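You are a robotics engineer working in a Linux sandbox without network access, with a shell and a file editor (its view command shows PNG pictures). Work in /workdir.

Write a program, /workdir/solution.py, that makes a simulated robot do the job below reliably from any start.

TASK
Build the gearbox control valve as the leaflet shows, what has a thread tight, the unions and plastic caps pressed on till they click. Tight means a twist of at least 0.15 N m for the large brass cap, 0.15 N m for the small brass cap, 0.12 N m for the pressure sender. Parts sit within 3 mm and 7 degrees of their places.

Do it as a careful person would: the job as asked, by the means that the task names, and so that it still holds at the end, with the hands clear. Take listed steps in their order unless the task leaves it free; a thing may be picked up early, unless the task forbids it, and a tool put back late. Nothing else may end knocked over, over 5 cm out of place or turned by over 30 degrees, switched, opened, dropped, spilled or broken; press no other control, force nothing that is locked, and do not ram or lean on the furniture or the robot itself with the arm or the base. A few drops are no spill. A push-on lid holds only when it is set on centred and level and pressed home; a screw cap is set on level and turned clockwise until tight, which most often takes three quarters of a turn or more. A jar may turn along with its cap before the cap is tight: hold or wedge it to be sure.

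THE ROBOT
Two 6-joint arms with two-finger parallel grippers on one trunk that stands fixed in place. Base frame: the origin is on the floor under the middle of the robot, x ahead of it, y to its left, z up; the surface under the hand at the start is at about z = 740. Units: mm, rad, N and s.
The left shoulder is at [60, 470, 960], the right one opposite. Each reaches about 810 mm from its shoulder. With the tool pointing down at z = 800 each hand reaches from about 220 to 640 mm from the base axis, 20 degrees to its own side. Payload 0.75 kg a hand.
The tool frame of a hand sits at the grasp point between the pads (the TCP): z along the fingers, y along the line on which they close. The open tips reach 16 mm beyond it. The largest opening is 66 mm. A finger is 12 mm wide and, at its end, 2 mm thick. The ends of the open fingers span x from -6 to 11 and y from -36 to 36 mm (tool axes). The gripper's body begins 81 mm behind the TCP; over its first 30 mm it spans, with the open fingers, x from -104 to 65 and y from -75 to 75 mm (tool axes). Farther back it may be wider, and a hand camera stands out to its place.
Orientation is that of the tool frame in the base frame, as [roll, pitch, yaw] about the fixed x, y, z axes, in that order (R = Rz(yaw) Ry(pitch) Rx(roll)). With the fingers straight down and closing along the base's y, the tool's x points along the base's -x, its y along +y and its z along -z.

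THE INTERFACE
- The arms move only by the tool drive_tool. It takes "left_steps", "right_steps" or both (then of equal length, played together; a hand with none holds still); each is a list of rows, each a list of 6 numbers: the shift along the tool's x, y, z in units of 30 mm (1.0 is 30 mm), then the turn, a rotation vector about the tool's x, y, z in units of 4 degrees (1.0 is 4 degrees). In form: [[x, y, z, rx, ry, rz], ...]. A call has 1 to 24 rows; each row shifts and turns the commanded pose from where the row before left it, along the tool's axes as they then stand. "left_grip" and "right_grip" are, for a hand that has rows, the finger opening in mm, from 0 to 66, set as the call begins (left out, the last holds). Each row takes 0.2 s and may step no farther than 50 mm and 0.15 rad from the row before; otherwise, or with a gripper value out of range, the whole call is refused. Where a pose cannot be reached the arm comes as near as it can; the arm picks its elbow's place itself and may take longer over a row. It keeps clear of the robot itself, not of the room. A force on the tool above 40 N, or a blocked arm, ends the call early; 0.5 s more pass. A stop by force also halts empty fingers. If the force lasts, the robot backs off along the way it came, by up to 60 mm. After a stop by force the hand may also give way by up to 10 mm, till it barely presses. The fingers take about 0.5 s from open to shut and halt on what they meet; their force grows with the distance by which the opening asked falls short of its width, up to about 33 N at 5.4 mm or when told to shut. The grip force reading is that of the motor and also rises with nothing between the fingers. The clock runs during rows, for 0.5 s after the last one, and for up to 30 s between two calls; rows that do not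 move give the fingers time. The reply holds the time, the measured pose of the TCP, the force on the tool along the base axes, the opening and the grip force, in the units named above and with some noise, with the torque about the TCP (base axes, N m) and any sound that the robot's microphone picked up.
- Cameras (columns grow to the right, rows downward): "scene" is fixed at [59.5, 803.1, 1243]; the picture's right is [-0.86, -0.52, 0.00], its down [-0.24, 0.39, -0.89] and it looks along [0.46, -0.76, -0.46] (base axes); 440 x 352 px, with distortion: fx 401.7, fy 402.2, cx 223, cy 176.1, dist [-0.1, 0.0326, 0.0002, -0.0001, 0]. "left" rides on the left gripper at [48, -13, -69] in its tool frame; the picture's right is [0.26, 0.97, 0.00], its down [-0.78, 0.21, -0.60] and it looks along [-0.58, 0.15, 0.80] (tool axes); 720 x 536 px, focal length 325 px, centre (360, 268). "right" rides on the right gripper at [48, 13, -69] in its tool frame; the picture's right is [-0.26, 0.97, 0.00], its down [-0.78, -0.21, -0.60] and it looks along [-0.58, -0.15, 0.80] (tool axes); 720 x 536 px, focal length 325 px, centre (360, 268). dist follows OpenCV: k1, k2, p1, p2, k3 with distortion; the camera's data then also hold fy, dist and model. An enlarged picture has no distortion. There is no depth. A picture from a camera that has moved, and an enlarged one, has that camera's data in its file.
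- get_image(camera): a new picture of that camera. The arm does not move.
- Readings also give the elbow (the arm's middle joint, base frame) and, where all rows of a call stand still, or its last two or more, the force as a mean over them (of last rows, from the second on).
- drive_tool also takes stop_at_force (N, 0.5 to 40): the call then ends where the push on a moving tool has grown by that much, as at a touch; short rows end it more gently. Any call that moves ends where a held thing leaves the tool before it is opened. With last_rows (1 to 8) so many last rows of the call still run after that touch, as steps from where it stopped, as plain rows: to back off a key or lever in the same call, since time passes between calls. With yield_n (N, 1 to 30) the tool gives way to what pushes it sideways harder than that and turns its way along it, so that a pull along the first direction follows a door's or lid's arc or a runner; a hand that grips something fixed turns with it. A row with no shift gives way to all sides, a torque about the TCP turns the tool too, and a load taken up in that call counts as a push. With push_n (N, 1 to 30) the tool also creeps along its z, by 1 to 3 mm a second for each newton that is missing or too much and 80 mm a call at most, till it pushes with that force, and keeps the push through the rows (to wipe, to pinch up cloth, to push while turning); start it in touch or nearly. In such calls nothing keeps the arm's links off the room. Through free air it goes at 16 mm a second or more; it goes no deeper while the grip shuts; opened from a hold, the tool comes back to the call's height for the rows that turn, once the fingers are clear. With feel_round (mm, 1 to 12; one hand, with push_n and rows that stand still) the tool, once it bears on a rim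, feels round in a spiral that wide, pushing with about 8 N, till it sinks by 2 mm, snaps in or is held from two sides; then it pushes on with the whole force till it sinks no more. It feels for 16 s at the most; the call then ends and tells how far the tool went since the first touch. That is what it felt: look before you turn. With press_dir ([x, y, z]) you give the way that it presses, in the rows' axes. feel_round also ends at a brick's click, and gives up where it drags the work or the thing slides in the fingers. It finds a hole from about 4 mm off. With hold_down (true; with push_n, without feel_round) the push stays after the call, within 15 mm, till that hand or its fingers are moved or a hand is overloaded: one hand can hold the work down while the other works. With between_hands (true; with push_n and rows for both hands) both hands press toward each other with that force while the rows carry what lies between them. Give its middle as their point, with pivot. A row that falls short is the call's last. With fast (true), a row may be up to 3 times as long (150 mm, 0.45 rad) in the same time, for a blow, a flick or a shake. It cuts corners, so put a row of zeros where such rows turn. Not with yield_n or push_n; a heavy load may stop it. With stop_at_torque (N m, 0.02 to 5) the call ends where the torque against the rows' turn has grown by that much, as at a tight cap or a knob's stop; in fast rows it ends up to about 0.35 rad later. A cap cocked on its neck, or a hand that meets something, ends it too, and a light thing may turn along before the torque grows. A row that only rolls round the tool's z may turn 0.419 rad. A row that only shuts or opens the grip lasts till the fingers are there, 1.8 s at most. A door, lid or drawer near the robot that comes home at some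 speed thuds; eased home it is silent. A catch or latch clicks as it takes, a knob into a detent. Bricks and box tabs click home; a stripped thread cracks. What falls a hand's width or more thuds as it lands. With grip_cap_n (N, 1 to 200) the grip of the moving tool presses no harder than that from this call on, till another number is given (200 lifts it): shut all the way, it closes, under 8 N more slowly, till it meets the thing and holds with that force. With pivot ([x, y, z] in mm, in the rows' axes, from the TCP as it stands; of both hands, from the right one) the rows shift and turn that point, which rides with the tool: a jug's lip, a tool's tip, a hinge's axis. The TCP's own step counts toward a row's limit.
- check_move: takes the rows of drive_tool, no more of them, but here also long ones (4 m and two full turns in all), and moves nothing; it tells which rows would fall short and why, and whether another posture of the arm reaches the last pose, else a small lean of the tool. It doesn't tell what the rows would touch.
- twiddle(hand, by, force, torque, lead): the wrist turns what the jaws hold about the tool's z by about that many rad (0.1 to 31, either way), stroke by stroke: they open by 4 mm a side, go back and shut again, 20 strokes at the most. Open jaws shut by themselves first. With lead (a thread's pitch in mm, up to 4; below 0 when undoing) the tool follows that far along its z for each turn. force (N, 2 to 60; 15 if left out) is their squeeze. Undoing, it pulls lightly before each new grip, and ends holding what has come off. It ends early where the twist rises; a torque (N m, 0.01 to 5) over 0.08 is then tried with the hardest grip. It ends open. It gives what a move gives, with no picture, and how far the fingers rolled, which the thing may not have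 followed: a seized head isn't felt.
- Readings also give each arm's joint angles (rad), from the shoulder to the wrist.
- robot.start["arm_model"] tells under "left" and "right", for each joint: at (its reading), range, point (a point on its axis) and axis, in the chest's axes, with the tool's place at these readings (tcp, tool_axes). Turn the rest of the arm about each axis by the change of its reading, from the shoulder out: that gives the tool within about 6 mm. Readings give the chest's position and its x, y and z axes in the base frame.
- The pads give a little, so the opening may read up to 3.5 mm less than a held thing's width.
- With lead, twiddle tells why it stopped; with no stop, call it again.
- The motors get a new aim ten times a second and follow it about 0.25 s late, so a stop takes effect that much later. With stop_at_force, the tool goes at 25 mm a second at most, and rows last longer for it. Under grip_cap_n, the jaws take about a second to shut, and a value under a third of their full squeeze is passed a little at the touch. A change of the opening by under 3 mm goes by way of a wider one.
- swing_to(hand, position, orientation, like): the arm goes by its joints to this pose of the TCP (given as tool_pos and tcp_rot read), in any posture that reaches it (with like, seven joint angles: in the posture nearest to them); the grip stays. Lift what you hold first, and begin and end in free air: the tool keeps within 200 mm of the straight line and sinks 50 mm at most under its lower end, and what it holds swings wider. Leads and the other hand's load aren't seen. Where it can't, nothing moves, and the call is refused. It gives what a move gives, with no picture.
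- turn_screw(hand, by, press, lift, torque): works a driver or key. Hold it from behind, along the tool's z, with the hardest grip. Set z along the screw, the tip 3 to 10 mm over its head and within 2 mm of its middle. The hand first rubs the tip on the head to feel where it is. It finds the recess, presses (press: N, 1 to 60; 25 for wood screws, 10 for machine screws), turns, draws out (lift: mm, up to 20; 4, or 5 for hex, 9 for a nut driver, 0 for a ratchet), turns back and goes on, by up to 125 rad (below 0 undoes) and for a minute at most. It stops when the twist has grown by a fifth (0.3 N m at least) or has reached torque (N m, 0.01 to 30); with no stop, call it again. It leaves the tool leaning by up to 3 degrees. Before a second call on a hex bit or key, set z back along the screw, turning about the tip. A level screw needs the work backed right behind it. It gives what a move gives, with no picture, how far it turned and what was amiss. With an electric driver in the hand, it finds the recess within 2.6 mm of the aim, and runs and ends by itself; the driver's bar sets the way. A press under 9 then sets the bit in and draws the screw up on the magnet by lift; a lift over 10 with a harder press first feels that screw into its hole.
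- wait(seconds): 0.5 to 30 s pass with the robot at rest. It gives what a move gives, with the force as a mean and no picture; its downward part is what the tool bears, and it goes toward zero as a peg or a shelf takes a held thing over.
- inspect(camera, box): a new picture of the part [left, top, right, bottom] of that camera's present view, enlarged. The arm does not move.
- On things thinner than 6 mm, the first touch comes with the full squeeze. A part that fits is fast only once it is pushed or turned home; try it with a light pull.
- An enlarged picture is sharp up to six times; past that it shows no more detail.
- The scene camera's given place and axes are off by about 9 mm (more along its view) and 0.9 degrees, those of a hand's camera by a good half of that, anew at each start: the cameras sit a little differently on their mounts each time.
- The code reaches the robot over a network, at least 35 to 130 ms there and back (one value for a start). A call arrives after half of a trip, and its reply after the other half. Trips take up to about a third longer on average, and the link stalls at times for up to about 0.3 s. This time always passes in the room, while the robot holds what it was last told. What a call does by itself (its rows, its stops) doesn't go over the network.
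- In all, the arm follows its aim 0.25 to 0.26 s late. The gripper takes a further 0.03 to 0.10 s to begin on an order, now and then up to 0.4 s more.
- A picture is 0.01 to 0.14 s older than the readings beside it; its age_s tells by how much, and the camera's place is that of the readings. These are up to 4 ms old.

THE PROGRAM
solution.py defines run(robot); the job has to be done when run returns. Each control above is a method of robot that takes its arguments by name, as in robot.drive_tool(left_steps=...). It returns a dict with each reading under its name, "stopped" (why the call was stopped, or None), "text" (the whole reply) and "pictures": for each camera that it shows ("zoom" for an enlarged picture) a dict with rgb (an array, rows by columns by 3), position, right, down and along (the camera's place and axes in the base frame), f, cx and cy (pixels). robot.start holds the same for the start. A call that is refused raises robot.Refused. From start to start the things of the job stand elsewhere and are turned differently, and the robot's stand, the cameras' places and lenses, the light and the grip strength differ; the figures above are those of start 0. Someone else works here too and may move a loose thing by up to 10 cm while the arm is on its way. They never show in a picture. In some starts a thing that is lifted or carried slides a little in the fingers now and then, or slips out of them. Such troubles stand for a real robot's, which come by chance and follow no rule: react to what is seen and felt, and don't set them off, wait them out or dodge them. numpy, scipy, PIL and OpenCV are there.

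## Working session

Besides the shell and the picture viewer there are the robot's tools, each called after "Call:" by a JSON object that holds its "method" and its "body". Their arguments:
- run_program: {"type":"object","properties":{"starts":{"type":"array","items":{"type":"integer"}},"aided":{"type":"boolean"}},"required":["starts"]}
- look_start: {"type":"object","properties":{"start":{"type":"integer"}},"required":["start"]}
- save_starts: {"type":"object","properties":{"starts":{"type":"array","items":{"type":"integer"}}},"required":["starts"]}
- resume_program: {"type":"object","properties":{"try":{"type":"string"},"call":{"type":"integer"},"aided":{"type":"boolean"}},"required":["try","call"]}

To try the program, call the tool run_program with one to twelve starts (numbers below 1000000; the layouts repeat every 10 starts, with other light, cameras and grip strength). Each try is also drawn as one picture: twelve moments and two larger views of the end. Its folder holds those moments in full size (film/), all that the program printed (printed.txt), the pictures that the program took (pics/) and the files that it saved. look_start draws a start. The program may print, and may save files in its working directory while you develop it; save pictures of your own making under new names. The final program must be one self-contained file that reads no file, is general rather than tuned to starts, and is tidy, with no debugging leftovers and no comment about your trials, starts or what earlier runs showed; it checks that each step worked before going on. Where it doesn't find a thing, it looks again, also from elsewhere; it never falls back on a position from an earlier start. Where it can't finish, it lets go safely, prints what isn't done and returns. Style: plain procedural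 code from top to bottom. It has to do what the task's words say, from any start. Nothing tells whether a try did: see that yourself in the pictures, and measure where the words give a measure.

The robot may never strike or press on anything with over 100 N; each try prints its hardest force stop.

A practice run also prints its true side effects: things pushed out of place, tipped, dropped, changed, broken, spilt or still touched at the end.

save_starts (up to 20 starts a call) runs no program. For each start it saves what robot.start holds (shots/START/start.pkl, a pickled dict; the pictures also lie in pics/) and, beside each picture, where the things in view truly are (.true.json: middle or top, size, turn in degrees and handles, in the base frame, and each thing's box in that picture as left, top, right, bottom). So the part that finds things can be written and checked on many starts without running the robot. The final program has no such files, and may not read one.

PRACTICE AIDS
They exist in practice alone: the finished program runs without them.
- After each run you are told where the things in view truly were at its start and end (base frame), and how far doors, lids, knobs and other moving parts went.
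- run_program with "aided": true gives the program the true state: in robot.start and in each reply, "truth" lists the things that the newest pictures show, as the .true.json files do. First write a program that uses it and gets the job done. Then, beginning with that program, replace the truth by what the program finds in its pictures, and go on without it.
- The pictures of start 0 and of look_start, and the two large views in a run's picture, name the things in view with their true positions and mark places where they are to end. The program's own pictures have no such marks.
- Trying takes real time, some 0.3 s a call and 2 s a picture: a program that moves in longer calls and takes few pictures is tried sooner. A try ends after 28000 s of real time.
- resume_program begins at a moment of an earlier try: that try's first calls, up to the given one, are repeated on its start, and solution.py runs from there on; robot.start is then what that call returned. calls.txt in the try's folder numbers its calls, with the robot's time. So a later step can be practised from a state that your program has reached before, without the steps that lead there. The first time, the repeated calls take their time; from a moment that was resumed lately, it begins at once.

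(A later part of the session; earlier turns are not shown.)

```bash
cd /workdir && cat src/20_see.py src/30_survey.py
```

```text
# ---------------------------------------------------------------- fitting edge models to pictures
# An edge model is (points, tangents, polarity). Polarity +1 means that the picture is brighter to the
# right of the tangent, -1 darker, 0 either.

def camera_axes(picture):
    u, _, v = np.linalg.svd(np.array([picture["right"], picture["down"], picture["along"]]).T)
    return u @ v


def camera_mount(hand, errors=None):
    errors = ARM[hand]["errors"] if errors is None else errors
    p, R = ARM[hand]["mount"]
    return p + errors[15:18], rot(errors[12:15]) @ R


def camera_pose(view, errors=None):
    errors = ARM[view["hand"]]["errors"] if errors is None else errors
    return compose(forward(view["hand"], true_joints(view["q"], errors)), camera_mount(view["hand"], errors))


def compose(outer, inner):
    return outer[0] + outer[1] @ inner[0], outer[1] @ inner[1]


def relative(frame, pose):
    return frame[1].T @ (pose[0] - frame[0]), frame[1].T @ pose[1]


def make_view(hand, picture):
    mount_p, mount_R = ARM[hand]["mount"]
    R = camera_axes(picture) @ mount_R.T
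    rgb = picture["rgb"].astype(np.float32)
    return {"hand": hand, "q": refined_joints(hand, ARM[hand]["q"], (picture["position"] - R @ mount_p, R), 200), "width": ARM[hand]["width"],
            "f": picture["f"], "centre": np.array([picture["cx"], picture["cy"]]) - 0.5, "rgb": rgb,
            "smooth": cv2.GaussianBlur(rgb, (0, 0), 0.8)}


def look(robot, hand):
    view = make_view(hand, robot.get_image(camera=hand)["pictures"][hand])
    view["hidden"] = finger_mask(view)
    return view


def project(view, pose, points):
    """Pixels and depths of a thing's points; pose is the thing's pose in the camera's frame."""
    seen = points @ pose[1].T + pose[0]
    depth = np.maximum(seen[:, 2], 1.0)
    return seen[:, :2] / depth[:, None] * view["f"] + view["centre"], depth


def segment(a, b, count, polarity=0):
    a, b = np.array(a, float), np.array(b, float)
    points = a + np.outer((np.arange(count) + 0.5) / count, b - a)
    return points, np.tile((b - a) / np.linalg.norm(b - a), (count, 1)), np.full(count, polarity)


def circle(centre, radius, count, polarity=0):
    a = np.arange(count) * 2 * np.pi / count
    return centre + radius * np.c_[np.cos(a), np.sin(a), 0 * a], np.c_[-np.sin(a), np.cos(a), 0 * a], np.full(count, polarity)


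def joined(edges):
    return tuple(np.concatenate(column) for column in zip(*edges))


def some(edges, keep):
    return tuple(column[keep] for column in edges)


def outline(view, pose, edges):
    """The edges that fall in the free part of the picture, with their pixels and normals there."""
    pixels, depth = project(view, pose, edges[0])
    height, width = view["rgb"].shape[:2]
    keep = (depth > 15) & (pixels > 4).all(1) & (pixels < [width - 5, height - 5]).all(1)
    if "hidden" in view:
        keep[keep] = ~view["hidden"][pixels[keep, 1].astype(int), pixels[keep, 0].astype(int)]
    edges, pixels = some(edges, keep), pixels[keep]
    tangent = project(view, pose, edges[0] + 0.1 * edges[1])[0] - pixels
    tangent /= np.linalg.norm(tangent, axis=1)[:, None] + 1e-12
    return edges, pixels, np.c_[-tangent[:, 1], tangent[:, 0]]


def sample(image, pixels):
    pixels = pixels.astype(np.float32)
    return cv2.remap(image, pixels[..., 0], pixels[..., 1], cv2.INTER_LINEAR, borderMode=cv2.BORDER_REPLICATE)


def nearest_edges(view, pixels, normals, polarity, reach):
    """Distance along each normal to the best edge within reach, and that edge's strength."""
    steps = np.arange(-reach - 1, reach + 1.01, 0.5)
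    line = pixels[:, None] + normals[:, None] * steps[None, :, None]
    aside = np.c_[-normals[:, 1], normals[:, 0]][:, None]
    profile = sum(sample(view["smooth"], line + aside * k) for k in (-1, 0, 1)) / 3
    slope, steps = profile[:, 2:] - profile[:, :-2], steps[1:-1]
    strength = np.where(polarity[:, None] == 0, np.sqrt((slope**2).mean(2) + 3 * slope.var(2)), slope.mean(2) * polarity[:, None])
    middle = strength[:, 1:-1]
    peak = (middle >= strength[:, 2:]) & (middle > strength[:, :-2])
    merit = peak * np.sqrt(np.maximum(middle, 0)) * np.exp(-0.5 * (steps[1:-1] / (0.8 * reach))**2)
    best, row = merit.argmax(1) + 1, np.arange(len(pixels))
    a, b, c = strength[row, best - 1], strength[row, best], strength[row, best + 1]
    return steps[best] + np.clip(0.25 * (a - c) / np.minimum(a - 2 * b + c, -1e-6), -0.5, 0.5), b * (merit.max(1) > 0)


def nudged(pose, change):
    """A pose shifted and turned in its own axes."""
    return pose[0] + pose[1] @ change[:3], pose[1] @ rot(change[3:])


def difference(pose, other):
    p, R = relative(pose, other)
    return np.r_[p, rot_vector(R)]


def fit_edges(shots, pose, doubt, reaches, expected=None):
    """Fits a thing's pose. shots are (view, camera pose, edge model as a function of the camera's place in the
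    thing's frame); doubt is how far the six pose values may lie from the expected ones, in the thing's axes.
    Returns the pose, the share and the number of edge points that agree, and their information matrix."""
    expected = pose if expected is None else expected
    stiffness = np.diag(1 / np.array(doubt, float)**2)
    share, count, information = 0.0, 0, np.zeros((6, 6))
    for reach in reaches:
        matches, total = [], 0
        for view, camera, model in shots:
            edges, pixels, normals = outline(view, relative(camera, pose), model(relative(pose, camera)[0]))
            total += len(pixels)
            if len(pixels):
                distance, strength = nearest_edges(view, pixels, normals, edges[2], reach)
                good = strength > 2.0
                matches.append((view, camera, edges[0][good], (pixels + normals * distance[:, None])[good], normals[good]))
        if sum(len(match[2]) for match in matches) < 8:
            return pose, 0.0, 0, np.zeros((6, 6))
        for _ in range(4):
            misses, slopes = [], []
            for view, camera, points, found, normals in matches:
                p, R = relative(camera, pose)
                pixels, depth = project(view, (p, R), points)
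                pull = np.c_[normals * view["f"], -((pixels - view["centre"]) * normals).sum(1)] / depth[:, None] @ R
                misses.append(((found - pixels) * normals).sum(1))
                slopes.append(np.c_[pull, np.cross(points, pull)])
            miss, slope = np.concatenate(misses), np.vstack(slopes)
            weight = 1 / (1 + (miss / max(0.4, reach / 4))**2) / max(1.0, reach / 3)**2
            information = slope.T @ (slope * weight[:, None])
            pull = slope.T @ (miss * weight) + stiffness @ difference(pose, expected)
            pose = nudged(pose, np.linalg.solve(information + stiffness, pull))
        count = int((np.abs(miss) < 0.9).sum())
        share = count / total
    return pose, share, count, information


def edge_scores(view, pose, edges, shifts):
    """How well the edges match the picture for each shift of the thing (in its own axes), from 0 to 1."""
    if "slopes" not in view:
        light = cv2.GaussianBlur(np.sqrt(view["rgb"] + 4), (0, 0), 1.3)
        across, down = cv2.Sobel(light, -1, 1, 0), cv2.Sobel(light, -1, 0, 1)
        view["slopes"] = np.dstack([(across**2).sum(2), (down**2).sum(2), (across * down).sum(2), 1 - view["hidden"]]).astype(np.float32)
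    pixels = project(view, pose, edges[0])[0]
    tangent = project(view, pose, edges[0] + 0.1 * edges[1])[0] - pixels
    u, v = (tangent / (np.linalg.norm(tangent, axis=1)[:, None] + 1e-12)).T
    pixels = project(view, pose, (edges[0] + shifts[:, None]).reshape(-1, 3))[0].reshape(len(shifts), -1, 2)
    xx, yy, xy, free = sample(view["slopes"], np.clip(pixels, -9, 9999)).transpose(2, 0, 1)
    free = free * ((pixels > 2) & (pixels < np.array(view["rgb"].shape[1::-1]) - 3)).all(2)
    crosswise, lengthwise = xx * v**2 + yy * u**2 - 2 * xy * u * v, xx * u**2 + yy * v**2 + 2 * xy * u * v
    match = np.maximum(crosswise - 4 * lengthwise, 0) / (crosswise + lengthwise + 1.5)
    return (match * free).sum(1) / (free.sum(1) + 0.15 * len(u))


def best_shifts(scores, shifts, apart, count):
    chosen = []
    for _ in range(count):
        chosen.append(shifts[scores.argmax()])
        scores = np.where(np.linalg.norm(shifts - chosen[-1], axis=1) < apart, -1, scores)
    return chosen


# ---------------------------------------------------------------- the fingers as the camera sees them

def finger_edges(width, eye):
    edges = []
    for side in (-1, 1):
        near, far, back, outer, outer_end = [
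            (x, side * (width / 2 + y), z)
            for x, y, z in ((8.55, -0.04, 16), (-1.6, -0.04, 16), (-18.96, 4.84, -32.85), (8.14, 1.91, 16), (15.05, 16.88, -17.85))]
        edges.append(segment(outer, outer_end, 25, -side))
        if width / 2 - side * eye[1] > 6:
            edges += [segment(far, back, 25, side), some(segment(near, far, 10, side), slice(1, -1))]
    return joined(edges)


def finger_mask(view):
    """The pixels that the fingers cover, and a little more."""
    mask = np.zeros(view["rgb"].shape[:2], np.uint8)
    tool = relative(camera_mount(view["hand"]), (np.zeros(3), np.eye(3)))
    tip = [(8.55, 0, 16), (-1.6, 0, 16), (8.14, 1.9, 16), (-30, 8, -64), (21, 30, -48), (20, 4, -40)]
    knuckle = [(20, 1, -40), (27, 3, -48), (27, 40, -48), (22, 60, -60), (25, 1, -66), (-30, 8, -64), (-30, 60, -64)]
    for side in (-1, 1):
        for corners in (tip, knuckle):
            points = np.array([(x, side * (view["width"] / 2 + y), z) for x, y, z in corners])
            pixels = np.clip(project(view, tool, points)[0], -20000, 20000)
            cv2.fillConvexPoly(mask, cv2.convexHull(pixels.astype(np.int32)), 1)
    margin = 2 * int(3 * view["f"] / 325) + 1
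    return cv2.dilate(mask, np.ones((margin, margin), np.uint8)) > 0


def fit_fingers(views):
    """The tool's pose in the camera's frame, from pictures of the fingers at different openings."""
    nominal = relative(ARM[views[0]["hand"]]["mount"], (np.zeros(3), np.eye(3)))
    shifts = np.mgrid[-16:17:2, -14:15:1, -16:17:2].reshape(3, -1).T
    score = np.zeros(len(shifts))
    for view in views:
        light = cv2.GaussianBlur(np.log(view["rgb"].mean(2) + 10), (0, 0), 2.5)
        gradient = np.dstack([cv2.Sobel(light, -1, 1, 0), cv2.Sobel(light, -1, 0, 1)])
        edges, _, normals = outline(view, nominal, finger_edges(view["width"], ARM[view["hand"]]["mount"][0]))
        pixels = project(view, nominal, (edges[0] + shifts[:, None]).reshape(-1, 3))[0].reshape(len(shifts), -1, 2)
        score += (sample(gradient, pixels) * normals * edges[2][:, None]).sum((1, 2))
    origin = (np.zeros(3), np.eye(3))
    shots = [(view, origin, lambda eye, width=view["width"]: finger_edges(width, eye)) for view in views]
    guess = nudged(nominal, np.r_[shifts[score.argmax()], 0, 0, 0])
    return fit_edges(shots, guess, [8, 8, 8, 0.01, 0.01, 0.01], (10, 6, 3, 2), nominal)


# ---------------------------------------------------------------- the block and the boards
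# Their frames lie on their top faces, with x along the block's front to its right end and y to the rear.

BLOCK_HEIGHT, BOARD_HEIGHT = 56.0, 18.0
PORTS = {  # x, y, height of the rim, radius of the bore
    "spool": (-70, -12, 0, 11.2), "in": (0, -25, 0, 8.75), "out": (52, -25, 0, 6.15), "sender": (76, 22, 0, 7.15),
    "large": (-26, 22, 8, 10.2), "small": (28, 23, 8, 7.2)}
BOARD_SIZE = {"left board": (100.0, 100.0), "right board": (100.0, 100.0)}
FIXTURE_HEIGHT = {"block": BLOCK_HEIGHT, "left board": BOARD_HEIGHT, "right board": BOARD_HEIGHT}
FIXTURES = {}  # x, y, z, yaw of each
SIGHTINGS = []


def fixture_pose(name, values=None):
    values = FIXTURES[name] if values is None else values
    return values[:3], rot_z(values[3])


def block_edges(eye):
    edges = [circle(np.array([x, y, z]), radius, 28, 1) for x, y, z, radius in PORTS.values()]
    edges += [segment((-50, -45, 0), (90, -45, 0), 30), segment((95, -40, 0), (95, 40, 0), 20),
              segment((90, 45, 0), (-90, 45, 0), 36), segment((-95, 40, 0), (-95, -20, 0), 16)]
    if eye[1] < -65:
        label = [(-23.9, -45, -31.5), (76, -45, -31.5), (76, -45, -11.85), (-23.9, -45, -11.85)]
        edges += [segment(label[k], label[(k + 1) % 4], 5 if k % 2 else 14, 1) for k in range(4)]
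    return joined(edges)


def board_edges(name, eye):
    x, y = BOARD_SIZE[name]
    corners = [(-x, -y, 0), (x, -y, 0), (x, y, 0), (-x, y, 0)]
    return joined([some(segment(corners[k], corners[(k + 1) % 4], 50), slice(3, -3)) for k in range(4)])


def fixture_model(name):
    return block_edges if name == "block" else lambda eye: board_edges(name, eye)


def from_above(view, image, height, corner, size, cell):
    """A picture resampled on a level grid (rows along x), and where that is in plain view."""
    x, y = np.meshgrid(corner[0] + cell * np.arange(size[0]), corner[1] + cell * np.arange(size[1]), indexing="ij")
    world = relative(camera_pose(view), (np.zeros(3), np.eye(3)))
    pixels, depth = project(view, world, np.c_[x.ravel(), y.ravel(), np.full(x.size, height)])
    pixels = np.clip(pixels, -50, 2000).reshape(*x.shape, 2)
    seen = (depth.reshape(x.shape) > 20) & (pixels > 2).all(2) & (pixels < np.array(image.shape[1::-1]) - 3).all(2)
    return sample(image, pixels), seen & (sample(view["hidden"].astype(np.float32), pixels) < 0.5)


def tint(view):
    """Logarithms of red and blue against green, relative to the table's colour."""
    light = np.log(view["smooth"] + 4) - np.log(ARM[view["hand"]]["table colour"] + 4)
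    return light[..., 0] - light[..., 1], light[..., 2] - light[..., 1]


def fixture_guesses(view, name):
    """The likeliest places of a board (a wooden square) or of the block (six dark holes) in a picture."""
    cell, half = 2.0, 66
    corner, size = (250, -550 if name == "right board" else -200), (260, 420)
    height = TABLE_Z + FIXTURE_HEIGHT[name]
    red, blue = tint(view)
    if name == "block":
        light = np.log(view["rgb"].mean(2) + 4)
        top, seen = from_above(view, light, height, corner, size, cell)
        grey = from_above(view, ((red > 0.08) & (red < 0.45) & (blue > -0.1)).astype(np.float32), height, corner, size, cell)[0]
        pits = cv2.morphologyEx(cv2.GaussianBlur(top, (0, 0), 1.2), cv2.MORPH_BLACKHAT, np.ones((15, 15), np.uint8))
        evidence = cv2.dilate(np.minimum(cv2.GaussianBlur(pits, (0, 0), 1.5), 0.6) * seen, np.ones((3, 3), np.uint8))
        evidence *= cv2.blur(grey, (15, 15))
    else:
        wood, seen = from_above(view, ((red > 0.3) & (red < 0.85) & (blue < -0.1)).astype(np.float32), height, corner, size, cell)
        evidence = (2 * wood - 1) * seen
    x, y = np.mgrid[-half:half + 1, -half:half + 1] * cell
    guesses = []
    for yaw in np.radians(np.arange(-150, -29, 4) if name == "block" else np.arange(-134, -45, 4)):
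        along, across = np.cos(yaw) * x + np.sin(yaw) * y, np.cos(yaw) * y - np.sin(yaw) * x
        for scale in (0.92, 1.0, 1.08):
            if name == "block":
                shape = sum(np.hypot(along - scale * px, across - scale * py) < 3 for px, py, _, _ in PORTS.values())
                shape = shape / shape.sum() - 1.0 * (inside := (np.abs(along) < 90) & (np.abs(across) < 40)) / inside.sum()
            else:
                out = np.maximum(np.abs(along) - scale * BOARD_SIZE[name][0], np.abs(across) - scale * BOARD_SIZE[name][1])
                shape = 1.0 * (out < 0) - 2.0 * ((out > 0) & (out < 16))
            score = cv2.filter2D(evidence.astype(np.float32), -1, shape.astype(np.float32), borderType=cv2.BORDER_CONSTANT)
            if name != "block":
                side = corner[1] + cell * np.arange(size[1]) > 100
                score[:, side != (name == "left board")] = -1e9
            i, j = np.unravel_index(score.argmax(), score.shape)
            eye = camera_pose(view)[0]
            place = eye + (np.array([corner[0] + cell * i, corner[1] + cell * j, height]) - eye) / scale
            guesses.append((score[i, j], (place, rot_z(yaw))))
    return [pose for _, pose in sorted(guesses, key=lambda guess: -guess[0])[:8]]


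def sight_fixture(view, name, loose=False):
    """Fits the block or a board in a picture and keeps the result for the calibration. True if it was found."""
    camera = camera_pose(view)
    shots = [(view, camera, fixture_model(name))]
    if loose or name not in FIXTURES:
        fits = [fit_edges(shots, guess, [20, 20, 20, 0.1, 0.1, 0.1], (14, 10, 6, 3, 2)) for guess in fixture_guesses(view, name)]
    else:
        fits = [fit_edges(shots, fixture_pose(name), [4, 4, 4, 0.03, 0.03, 0.03], reaches) for reaches in ((10, 6, 3, 2), (4, 2, 2))]
    pose, share, count, information = max(fits, key=lambda fit: fit[2])
    if share < 0.6 or count < (110 if name == "block" else 80):
        return False
    if name not in FIXTURES:
        FIXTURES[name] = np.r_[pose[0][:2], TABLE_Z + FIXTURE_HEIGHT[name], np.arctan2(pose[1][1, 0], pose[1][0, 0])]
    SIGHTINGS.append({"hand": view["hand"], "q": view["q"], "name": name, "pose": relative(camera, pose),
                      "weight": weight_of(information, [0.15, 0.15, 0.15, 0.002, 0.002, 0.001])})
    return True


def weight_of(information, floor):
    """The matrix that turns a pose difference into residuals, trusting no value to less than its floor."""
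    covariance = np.linalg.inv(information + 1e-6 * np.eye(6)) + np.diag(np.square(floor))
    return np.linalg.cholesky(np.linalg.inv(covariance)).T


def calibrate():
    """Solves for the errors of both arms and the places of the fixtures from all sightings so far."""
    names = list(FIXTURES)
    usual = np.r_[np.zeros(6), 0, 0, 0.0003, 0.0045, 0.002, 0, np.zeros(6)]
    spread = np.r_[0.03, 0.02, 0.02, 0.06, 0.03, 0.06, 1e-5, 0.0003, 0.0006, 0.003, 0.003, 1e-5, [0.008] * 3, [8] * 3]

    def residuals(x):
        errors = dict(zip(HANDS, x[:36].reshape(2, 18)))
        places = dict(zip(names, x[36:].reshape(-1, 4)))
        out = [(errors[hand] - usual) / spread for hand in HANDS]
        out += [[(places[name][2] - TABLE_Z - FIXTURE_HEIGHT[name]) / 0.3] for name in names]
        for hand in HANDS:
            tool, weight = ARM[hand]["fingers"]
            out.append(weight @ difference(tool, relative(camera_mount(hand, errors[hand]), (np.zeros(3), np.eye(3)))))
        for seen in SIGHTINGS:
            predicted = relative(camera_pose(seen, errors[seen["hand"]]), fixture_pose(seen["name"], places[seen["name"]]))
            miss = seen["weight"] @ difference(seen["pose"], predicted)
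            out.append(miss / (1 + miss @ miss / 25)**0.25)
        return np.concatenate(out)

    x = np.concatenate([ARM[hand]["errors"] for hand in HANDS] + [FIXTURES[name] for name in names])
    x = least_squares(residuals, x, x_scale="jac", max_nfev=12).x
    for k, hand in enumerate(HANDS):
        ARM[hand]["errors"] = x[18 * k:18 * k + 18]
    FIXTURES.update(zip(names, x[36:].reshape(-1, 4)))


# ---------------------------------------------------------------- survey and calibration

CLEAR_Z = 875.0
PARK = {"left": (np.array([330.0, 300.0, 900.0]), leaning(-25, 0)), "right": (np.array([330.0, -300.0, 900.0]), leaning(25, 0))}
SEARCH_POSES = {  # TCP, yaw, lean
    ("left", "block"): [((400, 170, 980), -15, 27), ((420, 120, 940), -25, 25), ((380, 200, 930), -25, 20), ((440, 160, 960), -5, 25)],
    ("left", "left board"): [((380, 330, 1000), -5, 22), ((420, 380, 960), -10, 10), ((400, 300, 940), 15, 15)],
    ("right", "right board"): [((380, -200, 1000), 10, 22), ((420, -240, 960), 25, 15), ((400, -160, 940), 5, 20)],
    ("right", "block"): [((380, -60, 960), 40, 30), ((410, -40, 920), 35, 32), ((360, -20, 930), 30, 30)]}
CALIBRATION_VIEWS = {  # fixture, yaw off the arm's bearing, lean, distance of the camera
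    "left": [("block", 35, 30, 190), ("block", -20, 15, 190), ("block", 10, 35, 150), ("block", 30, 10, 160), ("block", -10, 30, 170),
             ("left board", -25, 25, 210), ("left board", 25, 5, 220), ("left board", 0, 35, 200)],
    "right": [("block", -25, 35, 210), ("block", 10, 35, 230), ("right board", -30, 30, 210), ("right board", 25, 10, 210),
              ("right board", -10, 5, 230), ("right board", 15, 35, 190)]}


def viewing_pose(hand, target, yaw, lean, distance):
    """A pose within reach that shows the target above the fingertips."""
    ray = np.array([-0.33, 0.09 if hand == "left" else -0.09, 0.94])
    choices = []
    for other_lean in range(0, 42, 2):
        for farther in range(0, 200, 20):
            R = leaning(bearing(hand, target) + yaw, other_lean)
            p = target - R @ (ARM[hand]["mount"][0] + ray * (distance + farther))
            p[2] = max(p[2], CLEAR_Z)
            choices.append((1000 * max(awkwardness(hand, p, R), 0) + abs(other_lean - lean) + farther / 2, (p, R)))
    return min(choices, key=lambda choice: choice[0])[1]


def find_fingers(robot, hand):
    for shift in ((0, 0, -50), (-30, 30, -30), (0, -60, -40)):
        views = []
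        for opening in (30, 66):
            travel(robot, hand, (PARK[hand][0] + shift, PARK[hand][1]), grip=opening, rest=4)
            views.append(make_view(hand, robot.get_image(camera=hand)["pictures"][hand]))
        pose, share, _, information = fit_fingers(views)
        if share > 0.8:
            ARM[hand]["fingers"] = pose, weight_of(information, [0.1, 0.05, 0.1, 0.004, 0.002, 0.002])
            ARM[hand]["table colour"] = np.median(views[0]["rgb"][10:120].reshape(-1, 3), 0)
            return
    raise Trouble(f"the {hand} camera does not show its fingers")


def find_fixture(robot, hand, name):
    for p, yaw, lean in SEARCH_POSES[hand, name]:
        travel(robot, hand, (np.array(p, float), leaning(yaw, lean)), rest=2)
        if sight_fixture(look(robot, hand), name, loose=True):
            calibrate()
            return
    raise Trouble(f"the {hand} camera does not find the {name}")


def survey(robot):
    for hand in ("right", "left"):
        find_fingers(robot, hand)
    calibrate()
    for hand in HANDS:
        find_fixture(robot, hand, hand + " board")
        find_fixture(robot, hand, "block")
        found = 0
        for name, yaw, lean, distance in CALIBRATION_VIEWS[hand]:
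            travel(robot, hand, viewing_pose(hand, FIXTURES[name][:3], yaw, lean, distance), CLEAR_Z, rest=2)
            view = look(robot, hand)
            if sight_fixture(view, name) or sight_fixture(view, name, loose=True):
                found += 1
                calibrate()
        if found < 3:
            raise Trouble(f"the {hand} arm could not be calibrated")
        travel(robot, hand, PARK[hand])
```

```bash
cd /workdir && cat src/40_parts.py src/50_handle.py src/60_mount.py
```

```text
# ---------------------------------------------------------------- the parts
# A part's frame has its origin in the middle of its foot and z along its axis. A profile lists (radius, height)
# from the foot up and on to the bore, if the top is open; a hexagon is (width across flats, from, to).

PARTS = {
    "piston": {"grip": (17, 20), "slot": ("left board", 66, 66, 0),
               "profile": [(10, 0.6), (10, 5), (10, 6.8), (10, 15.4), (10, 17), (10, 21), (9, 22)]},
    "ball": {"grip": (8.5, 14), "slot": ("left board", 66, -66, 7), "profile": [(7, 0), (7, 14)]},
    "yellow spring": {"grip": (27, 19), "slot": ("left board", 0, 0, -14), "profile": [(9.5, 0), (9.5, 34), (7.6, 34)]},
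    "green spring": {"grip": (27, 14), "slot": ("left board", 66, 0, -14), "profile": [(7, 0), (7, 34), (5.2, 34)]},
    "large brass cap": {"grip": (14, 32), "slot": ("right board", -66, 66, 0), "period": 60, "hexagon": (32, 0, 20), "profile": [(15, 20), (15, 24), (14.2, 25)]},
    "small brass cap": {"grip": (14, 25), "slot": ("right board", 0, 66, 0), "period": 60, "hexagon": (25, 0, 20), "profile": [(11.5, 20), (11.5, 24), (10.8, 25)]},
    "pressure sender": {"grip": (26, 20), "slot": ("right board", 66, 66, -8), "hexagon": (22, 8, 16),
                        "profile": [(7, 0), (7, 8), (10, 16), (10, 31), (9.2, 32)]},
    "strainer": {"grip": (23, 17), "slot": ("left board", 0, -66, 0),
                 "profile": [(8.5, 0), (8.5, 3), (8.1, 3), (8.1, 25.5), (8.5, 25.5), (8.5, 29), (5, 29)]},
    "inlet union": {"grip": (27.5, 14), "slot": ("right board", -66, 0, -10),
                    "profile": [(8.5, 0), (8.5, 10), (12.5, 10), (12.5, 18), (7, 18.5), (7, 32.5), (5, 34)]},
    "outlet union": {"grip": (27.5, 10), "slot": ("right board", 0, 0, -10),
                     "profile": [(6, 0), (6, 10), (10, 10), (10, 18), (5, 18.5), (5, 32.5), (3, 34)]},
    "yellow dust cap": {"grip": (15.5, 22), "slot": ("right board", -66, -66, 0), "profile": [(9.5, 0), (9.5, 14), (11, 14), (11, 17)]},
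    "blue dust cap": {"grip": (15.5, 18), "slot": ("right board", 0, -66, 0), "profile": [(7.5, 0), (7.5, 14), (9, 14), (9, 17)]},
    "spool": {"grip": (50, 14), "slot": ("left board", -66, 66, -14),
              "profile": [(11, 0), (11, 31), (15, 31), (15, 36), (7, 36.8), (7, 61)]},
    "lever": {"grip": (10, 28), "slot": ("left board", -66, 0, 0), "profile": [(14, 0), (14, 12), (7.3, 12)]},
    "black cap": {"grip": (11, 22), "slot": ("left board", 0, 66, 0), "profile": [(11, 0), (11, 15), (10, 17)]}}


def inside_part(part, points):
    """Whether points lie well within the part, its bore taken as filled."""
    radii, heights = np.array(part["profile"], float).T
    radius, z = np.hypot(points[..., 0], points[..., 1]), points[..., 2]
    limit = np.interp(z, heights + 1e-3 * np.arange(len(heights)), radii)
    inside = (z > heights[0] + 0.1) & (z < heights[-1] - 0.1) & (radius < limit - 0.2)
    if "hexagon" in part:
        flats, low, high = part["hexagon"]
        angle = np.arctan2(points[..., 1], points[..., 0]) % (np.pi / 3) - np.pi / 6
        inside |= (z > low + 0.1) & (z < high - 0.1) & (radius * np.cos(angle) < flats / 2 - 0.8)
    return inside


def part_edges(name, eye, above=-1.0):
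    """The part's rims and outlines that an eye can see, leaving out what lies lower on it than above."""
    part = PARTS[name]
    if name == "ball":
        sight = eye - 7 * UP
        distance = np.linalg.norm(sight)
        points, tangents, polarity = circle(UP * 49 / distance, 7 * np.sqrt(1 - 49 / distance**2), 48)
        turn = rot_z(np.arctan2(sight[1], sight[0])) @ rot_y(np.arccos(sight[2] / distance))
        return points @ turn.T + 7 * UP, tangents @ turn.T, polarity
    edges = [circle(z * UP, radius, int(4 * radius) + 8) for radius, z in part["profile"]]
    azimuth, distance = np.arctan2(eye[1], eye[0]), max(np.hypot(eye[0], eye[1]), 1e-6)
    for (radius, low), (upper_radius, high) in zip(part["profile"], part["profile"][1:]):
        if radius == upper_radius and high - low > 2 and distance > radius:
            for side in (-1, 1):
                out = rot_z(azimuth + side * np.arccos(radius / distance))[:, 0] * radius
                edges.append(segment(out + low * UP, out + high * UP, int(high - low)))
    if "hexagon" in part:
        flats, low, high = part["hexagon"]
        corners = [rot_z(k * np.pi / 3)[:, 0] * flats / np.sqrt(3) for k in range(7)]
        for corner, following in zip(corners, corners[1:]):
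            edges += [segment(corner + z * UP, following + z * UP, 10) for z in (low, high - 0.5)]
            edges.append(segment(corner * 0.99 + (low + 1) * UP, corner * 0.99 + (high - 1) * UP, int(high - low)))
    if name == "lever":
        edges += [segment((x, -14, LEVER_ARM[2]), (x, -LEVER_ARM[1], LEVER_ARM[2]), 30) for x in (-LEVER_ARM[0], LEVER_ARM[0])]
    edges = joined(edges)
    edges = some(edges, edges[0][:, 2] >= above)
    sight = eye - edges[0]
    sight /= np.linalg.norm(sight, axis=1)[:, None]
    rays = edges[0][:, None] + sight[:, None] * np.r_[0.8:8:0.8, 8:60:2.0][:, None]
    return some(edges, ~inside_part(part, rays).any(1))


LEVER_ARM = (8.0, 68.0, 6.0)  # half its width, its length from the hub's axis, the height of its top


def slot_pose(name):
    board, *place = PARTS[name]["slot"]
    return compose(fixture_pose(board), (np.array(place, float), np.eye(3)))


def covered(view, things):
    """A copy of a view in which what lies behind these parts, given as (name, pose), is left out."""
    mask = np.zeros(view["hidden"].shape, np.uint8)
    for name, pose in things:
        part = PARTS[name]
        rings = sorted(part["profile"] + [(part["hexagon"][0] * 0.58, z) for z in part["hexagon"][1:]] if "hexagon" in part else part["profile"],
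                       key=lambda ring: ring[1])
        solids = [np.vstack([circle(z * UP, radius + 1, 16)[0] for radius, z in pair]) for pair in zip(rings, rings[1:])]
        if name == "lever":
            solids.append(np.array([(x, y, z) for x in (-9, 9) for y in (0, -LEVER_ARM[1]) for z in (0, LEVER_ARM[2])]))
        for points in solids:
            pixels, depth = project(view, relative(camera_pose(view), pose), points)
            if depth.min() > 5:
                cv2.fillConvexPoly(mask, cv2.convexHull(pixels.astype(np.int32)), 1)
    return {key: view[key] for key in view if key != "slopes"} | {"hidden": view["hidden"] | (mask > 0)}


# ---------------------------------------------------------------- handling

PAD = np.array([2.5, 0.0, 11.0])
PLACES = {}  # poses of the parts that are no longer in their slots


def yaw_of(R):
    return np.degrees(np.arctan2(R[1, 0], R[0, 0]))


def grip_pose(name, foot, yaw, lean):
    R = leaning(yaw, lean)
    return foot + PARTS[name]["grip"][0] * UP - R @ PAD, R


def port_pose(port):
    return compose(fixture_pose("block"), (np.array(PORTS[port][:3], float), np.eye(3)))


def carrying_height(name):
    return max(CLEAR_Z, 850 + PARTS[name]["grip"][0])


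def hold_still(robot, hand, rows, **options):
    return drive(robot, hand, [[0.0] * 6] * rows, **options)


def grip_strain(hand, name, foot, yaw, lean, sweep=0):
    """The awkwardness of holding a part at a place and above it, and of turning it either way by sweep."""
    return max(awkwardness(hand, *raised(grip_pose(name, foot, yaw + turn, lean), height))
               for turn, height in ((0, 35), (-sweep, 0), (0, 0), (sweep, 0)))


def grip_yaws(hand, name, pose):
    """The yaws in which the fingers can close on a part, the easiest first."""
    straight, period = bearing(hand, pose[0]), PARTS[name].get("period")
    if name == "lever":
        return yaw_of(pose[1]) + 90 + np.array([0, -10, 10, -20, 20])
    if period is None:
        return straight + np.array([0, -10, 10, -20, 20, -30, 30, -45, 45, -60, 60])
    first = (yaw_of(pose[1]) - straight + period / 2) % period - period / 2
    return straight + np.array(sorted(first + period * np.arange(-1, 2), key=abs))


def plan_grip(hand, name, source, target, sweep=0):
    """How a hand can take a part and bring it to a target pose: the strain, the least lean, the yaws at both ends."""
    plans = []
    for lean in range(8, 48, 2):
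        def strain(foot, yaw, sweep=0):
            return max(grip_strain(hand, name, foot, yaw, lean, sweep), 0)

        yaws = grip_yaws(hand, name, source)
        if name == "lever":
            turn = yaw_of(source[1].T @ target[1])
            plans += [(strain(source[0], yaw) + strain(target[0], yaw + turn), lean, yaw, yaw + turn) for yaw in yaws]
        else:
            taking = min(yaws, key=lambda yaw: strain(source[0], yaw))
            setting = min(bearing(hand, target[0]) + np.array([0, -10, 10, -20, 20, -30, 30]), key=lambda yaw: strain(target[0], yaw, sweep))
            plans.append((strain(source[0], taking) + strain(target[0], setting, sweep), lean, taking, setting))
    return min(plans, key=lambda plan: plan[:2])


def part_shot(view, name, above):
    return view, camera_pose(view), lambda eye: part_edges(name, eye, above)


def locate(view, name, pose, above):
    """Finds an upright part within a few millimetres of a pose. Returns its pose and how well it matches."""
    camera = camera_pose(view)
    shifts = np.mgrid[-8:8.1:0.5, -8:8.1:0.5, 0:1].reshape(3, -1).T
    scores = edge_scores(view, relative(camera, pose), part_edges(name, relative(pose, camera)[0], above), shifts)
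    fits = [fit_edges([part_shot(view, name, above)], nudged(pose, np.r_[shift, 0, 0, 0]), [2, 2, 0.5, 0.005, 0.005, 0.1], (3, 2, 2))
            for shift in best_shifts(scores, shifts, 1.5, 3)]
    return max(fits, key=lambda fit: fit[2])[:2]


def find_in_hand(view, name, held):
    camera = camera_mount(view["hand"])
    return fit_edges([(view, camera, lambda eye: part_edges(name, eye))], held, [1, 1, 1, 0.01, 0.01, 0.05], (5, 3, 2))[:2]


def take(robot, hand, name, pose, floor, yaw, lean):
    """Picks up an upright part. Returns its pose in the tool's frame."""
    (height, width), above = PARTS[name]["grip"], floor - pose[0][2] - 0.5
    travel(robot, hand, raised(grip_pose(name, pose[0], yaw, lean), 35), CLEAR_Z, grip=width + 18, rest=2)
    far = look(robot, hand)
    seen, share = locate(far, name, pose, above)
    say('  seen', dd(pose, seen), round(share, 2), truth(robot, name)) #DEV
    grip = grip_pose(name, seen[0], yaw, lean)
    move(robot, hand, raised(grip, 18), step=9)
    move(robot, hand, raised(grip, 6), step=6)
    lower(robot, hand, PAD, seen[0] + height * UP)
    shots = [part_shot(view, name, above) for view in (far, look(robot, hand))]
    first = seen #DEV
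    seen, share = fit_edges(shots, seen, [2, 2, 1, 0.003, 0.003, 0.1], (4, 3, 2))[:2]
    say('  seen twice', dd(first, seen), round(share, 2)) #DEV
    hold_still(robot, hand, 4, grip=0)
    state(robot, hand, '  shut', grip) #DEV
    held = relative(true_pose(hand), seen)
    held[0][1] -= (held[0] + height * held[1][:, 2])[1]
    lift(robot, hand, held[0], above + 4)
    return held


def holding_pose(held, foot, yaw):
    """The tool's pose that brings the held part upright with its foot at a place."""
    axis = held[1][:, 2]
    R = leaning(yaw, np.degrees(np.arctan2(-axis[0], -axis[2])))
    R = rot(np.cross(R @ axis, UP)) @ R
    return foot - R @ held[0], R


def let_go(robot, hand, name, held):
    bear(robot, hand, held[0], true_pose(hand), 0)
    hold_still(robot, hand, 3, grip=PARTS[name]["grip"][1] + 12)


def stand_on_table(robot, hand, name, held, foot, yaw):
    travel(robot, hand, holding_pose(held, foot + 22 * UP, yaw), carrying_height(name), rest=2)
    held, share = find_in_hand(look(robot, hand), name, held)
    zoom_at(robot, hand, held[0] + held[1][:, 2] * 14) #DEV
    say('  in hand', share, truth(robot, name)) #DEV
    move(robot, hand, holding_pose(held, foot + 8 * UP, yaw), step=7)
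    lower(robot, hand, held[0], foot - 8 * UP)
    pose = compose(true_pose(hand), held)
    say('  stood', pose[0] - foot, ARM[hand]['force']) #DEV
    let_go(robot, hand, name, held)
    lift(robot, hand, PAD, 10)
    return np.r_[pose[0][:2], TABLE_Z], rot_z(np.radians(yaw_of(pose[1])))


# ---------------------------------------------------------------- mounting
# Heights are those of a part's foot above the block's top: where it meets its port, and where it ends.

MOUNTS = {  # port, meets, ends, how
    "piston": ("large", 8, -37, "drop"), "ball": ("small", 6, -29, "drop"),
    "yellow spring": ("large", 8, -15, "drop"), "green spring": ("small", 8, -15, "drop"),
    "large brass cap": ("large", 8, 0, "screw"), "small brass cap": ("small", 8, 0, "screw"),
    "pressure sender": ("sender", 0, -8, "screw"), "strainer": ("in", 0, -40, "drop"),
    "inlet union": ("in", 0, -10, "click"), "outlet union": ("out", 0, -10, "click"),
    "yellow dust cap": ("in", 24, 10, "click"), "blue dust cap": ("out", 24, 10, "click"),
    "spool": ("spool", 0, -31, "set"), "lever": ("spool", 30, 5, "set"), "black cap": ("spool", 30, 17, "click")}
MOUNTED = []
SWEEP = 30


def mount_pose(name, height=None, block=None):
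    port, _, end, _ = MOUNTS[name]
    place = np.array([*PORTS[port][:2], end if height is None else height], float)
    return compose(fixture_pose("block") if block is None else block, (place, np.eye(3)))


def standing_out():
    """The mounted parts that can be seen."""
    last = {MOUNTS[name][0]: name for name in MOUNTED}
    return [name for name in MOUNTED if MOUNTS[name][2] + PARTS[name]["profile"][-1][1] > 10
            and (MOUNTS[name][3] != "drop" or last[MOUNTS[name][0]] == name)]


def find_block(view, in_hand):
    """The block's pose as this picture shows it, or None."""
    for doubt, reaches in ((1, (5, 3, 2)), (4, (14, 9, 5, 3, 2))):
        free = covered(view, in_hand + [(name, mount_pose(name)) for name in standing_out()])
        shots = [(free, camera_pose(view), block_edges)]
        pose, share, count, _ = fit_edges(shots, fixture_pose("block"), [doubt, doubt, 1, 0.005, 0.005, 0.01 * doubt], reaches)
        say('  block seen', dd(fixture_pose('block'), pose), round(share, 2), count) #DEV
        if share > 0.5 and count > 30:
            FIXTURES["block"] = np.r_[pose[0][:2], FIXTURES["block"][2], np.radians(yaw_of(pose[1]))]
            return pose
    return None


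def hand_over(robot, name, source, target, sweep):
    """The right hand stands a part on the table where the left one can take it."""
    plans = []
    for y in range(-40, -221, -30):
        spot = np.array([330.0, y, TABLE_Z]), rot_z(np.radians(bearing("left", (330, y))))
        right, left = plan_grip("right", name, source, spot), plan_grip("left", name, spot, target, sweep)
        plans.append((right[0] + left[0], left[1] + right[1] / 10, right, spot[0]))
    _, _, (_, lean, taking, setting), foot = min(plans, key=lambda plan: plan[:2])
    say('  right plan', foot, lean, round(taking), round(setting)) #DEV
    held = take(robot, "right", name, source, TABLE_Z + BOARD_HEIGHT, taking, lean)
    pose = stand_on_table(robot, "right", name, held, foot, setting)
    travel(robot, "right", PARK["right"], CLEAR_Z)
    return pose


def fetch(robot, name):
    """Gets a part into the left hand. Returns its pose there and the yaw in which to mount it."""
    source, floor, target = slot_pose(name), TABLE_Z + BOARD_HEIGHT, mount_pose(name, max(MOUNTS[name][2], -10))
    sweep = SWEEP if MOUNTS[name][3] == "screw" else 0
    if PARTS[name]["slot"][0] == "right board":
        travel(robot, "left", PARK["left"], CLEAR_Z)
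        source, floor = hand_over(robot, name, source, target, sweep), TABLE_Z
    strain, lean, taking, setting = plan_grip("left", name, source, target, sweep)
    say('  left plan', round(strain, 2), lean, round(taking), round(setting)) #DEV
    return take(robot, "left", name, source, floor, taking, lean), setting + sweep


def enter(robot, name, held, yaw):
    """Brings the held part into its port or over its stem, trying round it till it goes.
    Returns the part's pose in the hand, the place of the port and the tool's yaw."""
    _, meets, _, how = MOUNTS[name]
    over_spring = name.endswith("brass cap")
    first, slope = meets + 12 * over_spring, 0.7
    axes = arm_axes("left", mount_pose(name)[0])
    for attempt, offset in enumerate(((0.4, 0), (0.4, 0), (1.8, 0), (0.6, 1.2), (0.6, -1.2), (-1, 0), (3, 0), (1.5, 2.2), (1.5, -2.2))):
        above = holding_pose(held, mount_pose(name, first)[0] + axes @ [slope * 19, 0, 19], yaw)
        travel(robot, "left", above, 0 if attempt else carrying_height(name), rest=2)
        view = look(robot, "left")
        before = held #DEV
        held, share = find_in_hand(view, name, held)
        say('  in hand', dd(before, held), round(share, 2), truth(robot, name)) #DEV
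        if not attempt: zoom_at(robot, 'left', held[0] + held[1][:, 2] * 12) #DEV
        block = find_block(view, [(name, compose(true_pose("left"), held))])
        if block is None:
            raise Trouble("the block is not where it was")
        mouth = mount_pose(name, meets, block)[0]
        if name == "lever":
            yaw += yaw_of(held[1].T @ holding_pose(held, mouth, yaw)[1].T @ block[1])
        aim = mouth + axes @ [*offset, first - meets]
        move(robot, "left", holding_pose(held, aim + axes @ [slope * 8, 0, 8], yaw), step=6)
        lower(robot, "left", held[0], aim, slope, beyond=0.5)
        at = axes.T @ (place_of("left", held[0]) - mouth) #DEV
        left = sink(robot, "left", held[0], holding_pose(held, mouth + axes @ [offset[0] - 0.4, offset[1], -4], yaw), 3)
        say('  enter from', at, 'to', axes.T @ (place_of("left", held[0]) - mouth)) #DEV
        if left < (3.2 if how == "screw" else 2):
            return held, mouth, yaw
        if not lift(robot, "left", held[0], first - meets + 3):
            return held, mouth, yaw
    raise Trouble(f"the {name} does not go in")
```

```bash
cd /workdir && cat dev/devlib.py dev/e12.py
```

```text
# ---- development only
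import copy, pickle, time as _time, os
np.set_printoptions(precision=2, suppress=True, linewidth=200)
_LOG = open("dev.txt", "w")
_TRACE = open("trace.txt", "w")
def trace(*a):
    print('   ', *a, file=_TRACE, flush=True)
def say(*a):
    print(*a, file=_LOG, flush=True); print(*a, file=_TRACE, flush=True)
KNOWN = ('time', 'tool_pos', 'tcp_rot', 'wrist_force', 'mean force', 'wrist_torque', '_width', 'grasp_force', 'joint angles', '_elbow', 'chest', 'allow a turn', 'stops so far')
class Log:
    def __init__(s, robot):
        s.r = robot; s.log = [('start', {}, s.strip(robot.start))]; s.start = robot.start; s.Refused = robot.Refused; s.last = robot.start; s.truth = {}; s.n = 0
        s.tr(robot.start)
    def tr(s, r):
        for t in r.get('truth', []): s.truth[t['name']] = t
    def strip(s, r):
        d = dict(r); d['pictures'] = {k: {a: b for a, b in v.items() if a != 'rgb'} for k, v in r.get('pictures', {}).items()}; return d
    def __getattr__(s, n):
        def f(**k):
            r = getattr(s.r, n)(**k); s.n += 1
            d = s.strip(r); d['_arm'] = {h: {a: copy.deepcopy(ARM[h][a]) for a in ('errors', 'command', 'heading', 'q')} for h in ARM}
            s.log.append((n, k, d)); s.tr(r)
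            if 'left_tool_pos' in r:
                s.last = r
                x = [l for l in r['text'].split('\n') if l.strip() and not any(k in l for k in KNOWN)]
                if x: say('   call', s.n, n, x)
            return r
        return f
    def save(s): pickle.dump(s.log, open('log.pkl', 'wb'))
STATE = ('ARM', 'FIXTURES', 'SIGHTINGS', 'PLACES', 'MOUNTED')
def checkpoint(robot, name):
    say('CHECKPOINT', name, 'call', robot.n, 'time', robot.last['time'])
    pickle.dump({k: globals()[k] for k in STATE if k in globals()}, open(f'ck_{name}.pkl', 'wb'))
def restore(path):
    for k, v in pickle.load(open(path, 'rb')).items():
        if k not in globals(): continue
        g = globals()[k]; g.clear(); (g.extend if isinstance(g, list) else g.update)(v)
def run(robot):
    robot = Log(robot)
    try: main(robot)
    finally: robot.save()
TN = {'piston': 'bronze piston', 'ball': 'steel ball', 'strainer': 'oil strainer', 'inlet union': 'brass inlet union', 'outlet union': 'steel outlet union', 'spool': 'selector spool', 'lever': 'red selector lever', 'black cap': 'black lever cap'}
def truth(robot, name):
    t = robot.truth.get(TN.get(name, name))
    if not t: return None
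    b = robot.truth['valve block']; c = rot_z(np.radians(b['yaw'])).T @ (np.array(t['centre']) - b['centre'])
    return f"truth {name} c {t['centre']} inblock {c[:2].round(1)} z {t['foot_top_z']} yaw {t['yaw']} tilt {t['tilt']}"
def dd(a, b):
    d = difference(a, b); return np.r_[d[:3], np.degrees(d[3:])]
def state(robot, hand, tag='', ref=None):
    r = robot.last; p, R = true_pose(hand)
    say(tag, 't', r['time'], 'p', p if ref is None else p - ref[0], '' if ref is None else np.degrees(rot_vector(R @ ref[1].T)), 'F', r.get(hand + '_mean force', r[hand + '_wrist_force']), 'T', r[hand + '_wrist_torque'], 'w', r[hand + '_width'], r[hand + '_grasp_force'], r['stopped'] or '')
def snap(view, pose, edges, fname, k=2):
    from PIL import Image
    im = cv2.resize((255 * (view['rgb'] / 255)**.7).astype('u1'), None, fx=k, fy=k, interpolation=cv2.INTER_CUBIC)
    for u in outline(view, pose, edges)[1]: cv2.circle(im, tuple(((u + .5) * k * 16 - 8).astype(int).tolist()), 14, (255, 0, 255), -1, cv2.LINE_AA, 4)
    Image.fromarray(im[::-1, ::-1]).save(fname)
def zoom_at(robot, hand, point, size=170):
    """enlarged picture round a tool-frame point"""
    v = {'f': robot.start['pictures'][hand]['f'] if hand in robot.start['pictures'] else 325, 'centre': np.array([360, 268])}
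    u = project(v, relative(camera_mount(hand), (np.zeros(3), np.eye(3))), point[None])[0][0]
    x, y = int(np.clip(u[0], size * .67, 720 - size * .67)), int(np.clip(u[1], size / 2, 536 - size / 2))
    return robot.inspect(camera=hand, box=[int(x - size * .67), int(y - size / 2), int(x + size * .67), int(y + size / 2)])
def lags(hand):
    return ((ARM[hand]['q'] - inverse(hand, *ARM[hand]['command'])) * 1000).round(0)
def st(robot, tag, held, mouth):
    h = 'left'; r = robot.last; P = compose(true_pose(h), held)
    return tag, arm_axes(h, mouth).T @ (P[0] - mouth), 'tilt', np.degrees(P[1][:2, 2]).round(1), 'yaw %.1f' % yaw_of(P[1]), 'Fz', r[h + '_wrist_force'][2], 'Tz', r[h + '_wrist_torque'][2], r[h + '_width'], lags(h)
def turned(pose, centre, angle):
    R = rot_z(np.radians(angle)); return centre + R @ (pose[0] - centre), R @ pose[1]
def screw(robot, name, held, mouth, yaw, limit):
    h = 'left'; grip = held; centre = mouth.copy(); centre[2] = place_of(h, held[0])[2]; total = 0
    for stroke in range(36):
        start = true_pose(h); grip = relative(start, (centre, np.eye(3))); a = 0; step = 6; T = 0
        while a < 59:
            a += step; total += step
            follow(robot, h, [joints_for(h, *turned(start, centre, -a))], press=(grip[0], 4), rest=0)
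            T = ARM[h]['torque'][2]
            (say if step < 6 or T > .16 else trace)(*st(robot, '   turn %d' % total, grip, mouth))
            if T > .2: step = 1.5
            if T > limit or 'crack' in robot.last['text']: break
        if T > limit or 'crack' in robot.last['text']: break
        centre[2] -= 0.25
        if stroke < 2:
            bear(robot, h, grip[0], true_pose(h), -2); say(*st(robot, '   pull', grip, mouth))
            bear(robot, h, grip[0], turned(start, centre, -a), 2); say(*st(robot, '   back', grip, mouth))
        if stroke % 3 == 0 or stroke < 3: look(robot, h); say('   stroke', stroke, place_of(h, grip[0])[2].round(1), centre[2].round(1), truth(robot, name))
        let_go(robot, h, name, grip)
        follow(robot, h, [joints_for(h, *holding_pose(held, centre, yaw + a)) for a in range(-54, 1, 6)], rest=0)
        hold_still(robot, h, 4, grip=0); trace(*st(robot, 'regrip', held, mouth))
    return grip
def mount(robot, name, limit):
    h = 'left'; port, meets, end, how = MOUNTS[name]
    say('==', name, robot.n, robot.last['time'])
    held, yaw = fetch(robot, name)
    held, mouth, yaw = enter(robot, name, held, yaw)
    if how == 'drop':
        z = max(end, PORTS[port][2] + 9 - PARTS[name]['grip'][0])
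        say('  left', sink(robot, h, held[0], holding_pose(held, mouth + (z - meets) * UP, yaw), 3))
    elif how == 'screw':
        v = look(robot, h); say('  seated', truth(robot, name))
        held = screw(robot, name, held, mouth, yaw, limit)
    else:
        for f in (4, 10, 16, 22) if how == 'click' else (4,):
            left = sink(robot, h, held[0], holding_pose(held, mouth + (end - meets - 6) * UP, yaw), f)
            v = look(robot, h)
            say(*st(robot, '  pressed %d' % f, held, mouth), dd(held, find_in_hand(v, name, held)[0])[:3], truth(robot, name))
            if any('click' in r['text'] for _, _, r in robot.log[robot.mark:]): break
    let_go(robot, h, name, held)
    lift(robot, h, PAD, 14)
    look(robot, h); say('  done', truth(robot, name))
    MOUNTED.append(name)
def main(robot):
    begin_arms(robot.start); survey(robot); checkpoint(robot, 'survey')
    names = list(MOUNTS); A = FIXTURES['block'][3] < np.radians(-97)
    for name in names[:6] if A else names[6:]:
        robot.mark = len(robot.log)
        try: mount(robot, name, 0.9 if name.startswith('large') else 0.6)
        except Trouble as e:
            say('TROUBLE', e); travel(robot, 'left', (np.array([330, 200, 790.]), leaning(-30, 10)), CLEAR_Z); hold_still(robot, 'left', 3, grip=60)
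        checkpoint(robot, name.replace(' ', '_'))
    travel(robot, 'left', PARK['left'], CLEAR_Z)
```

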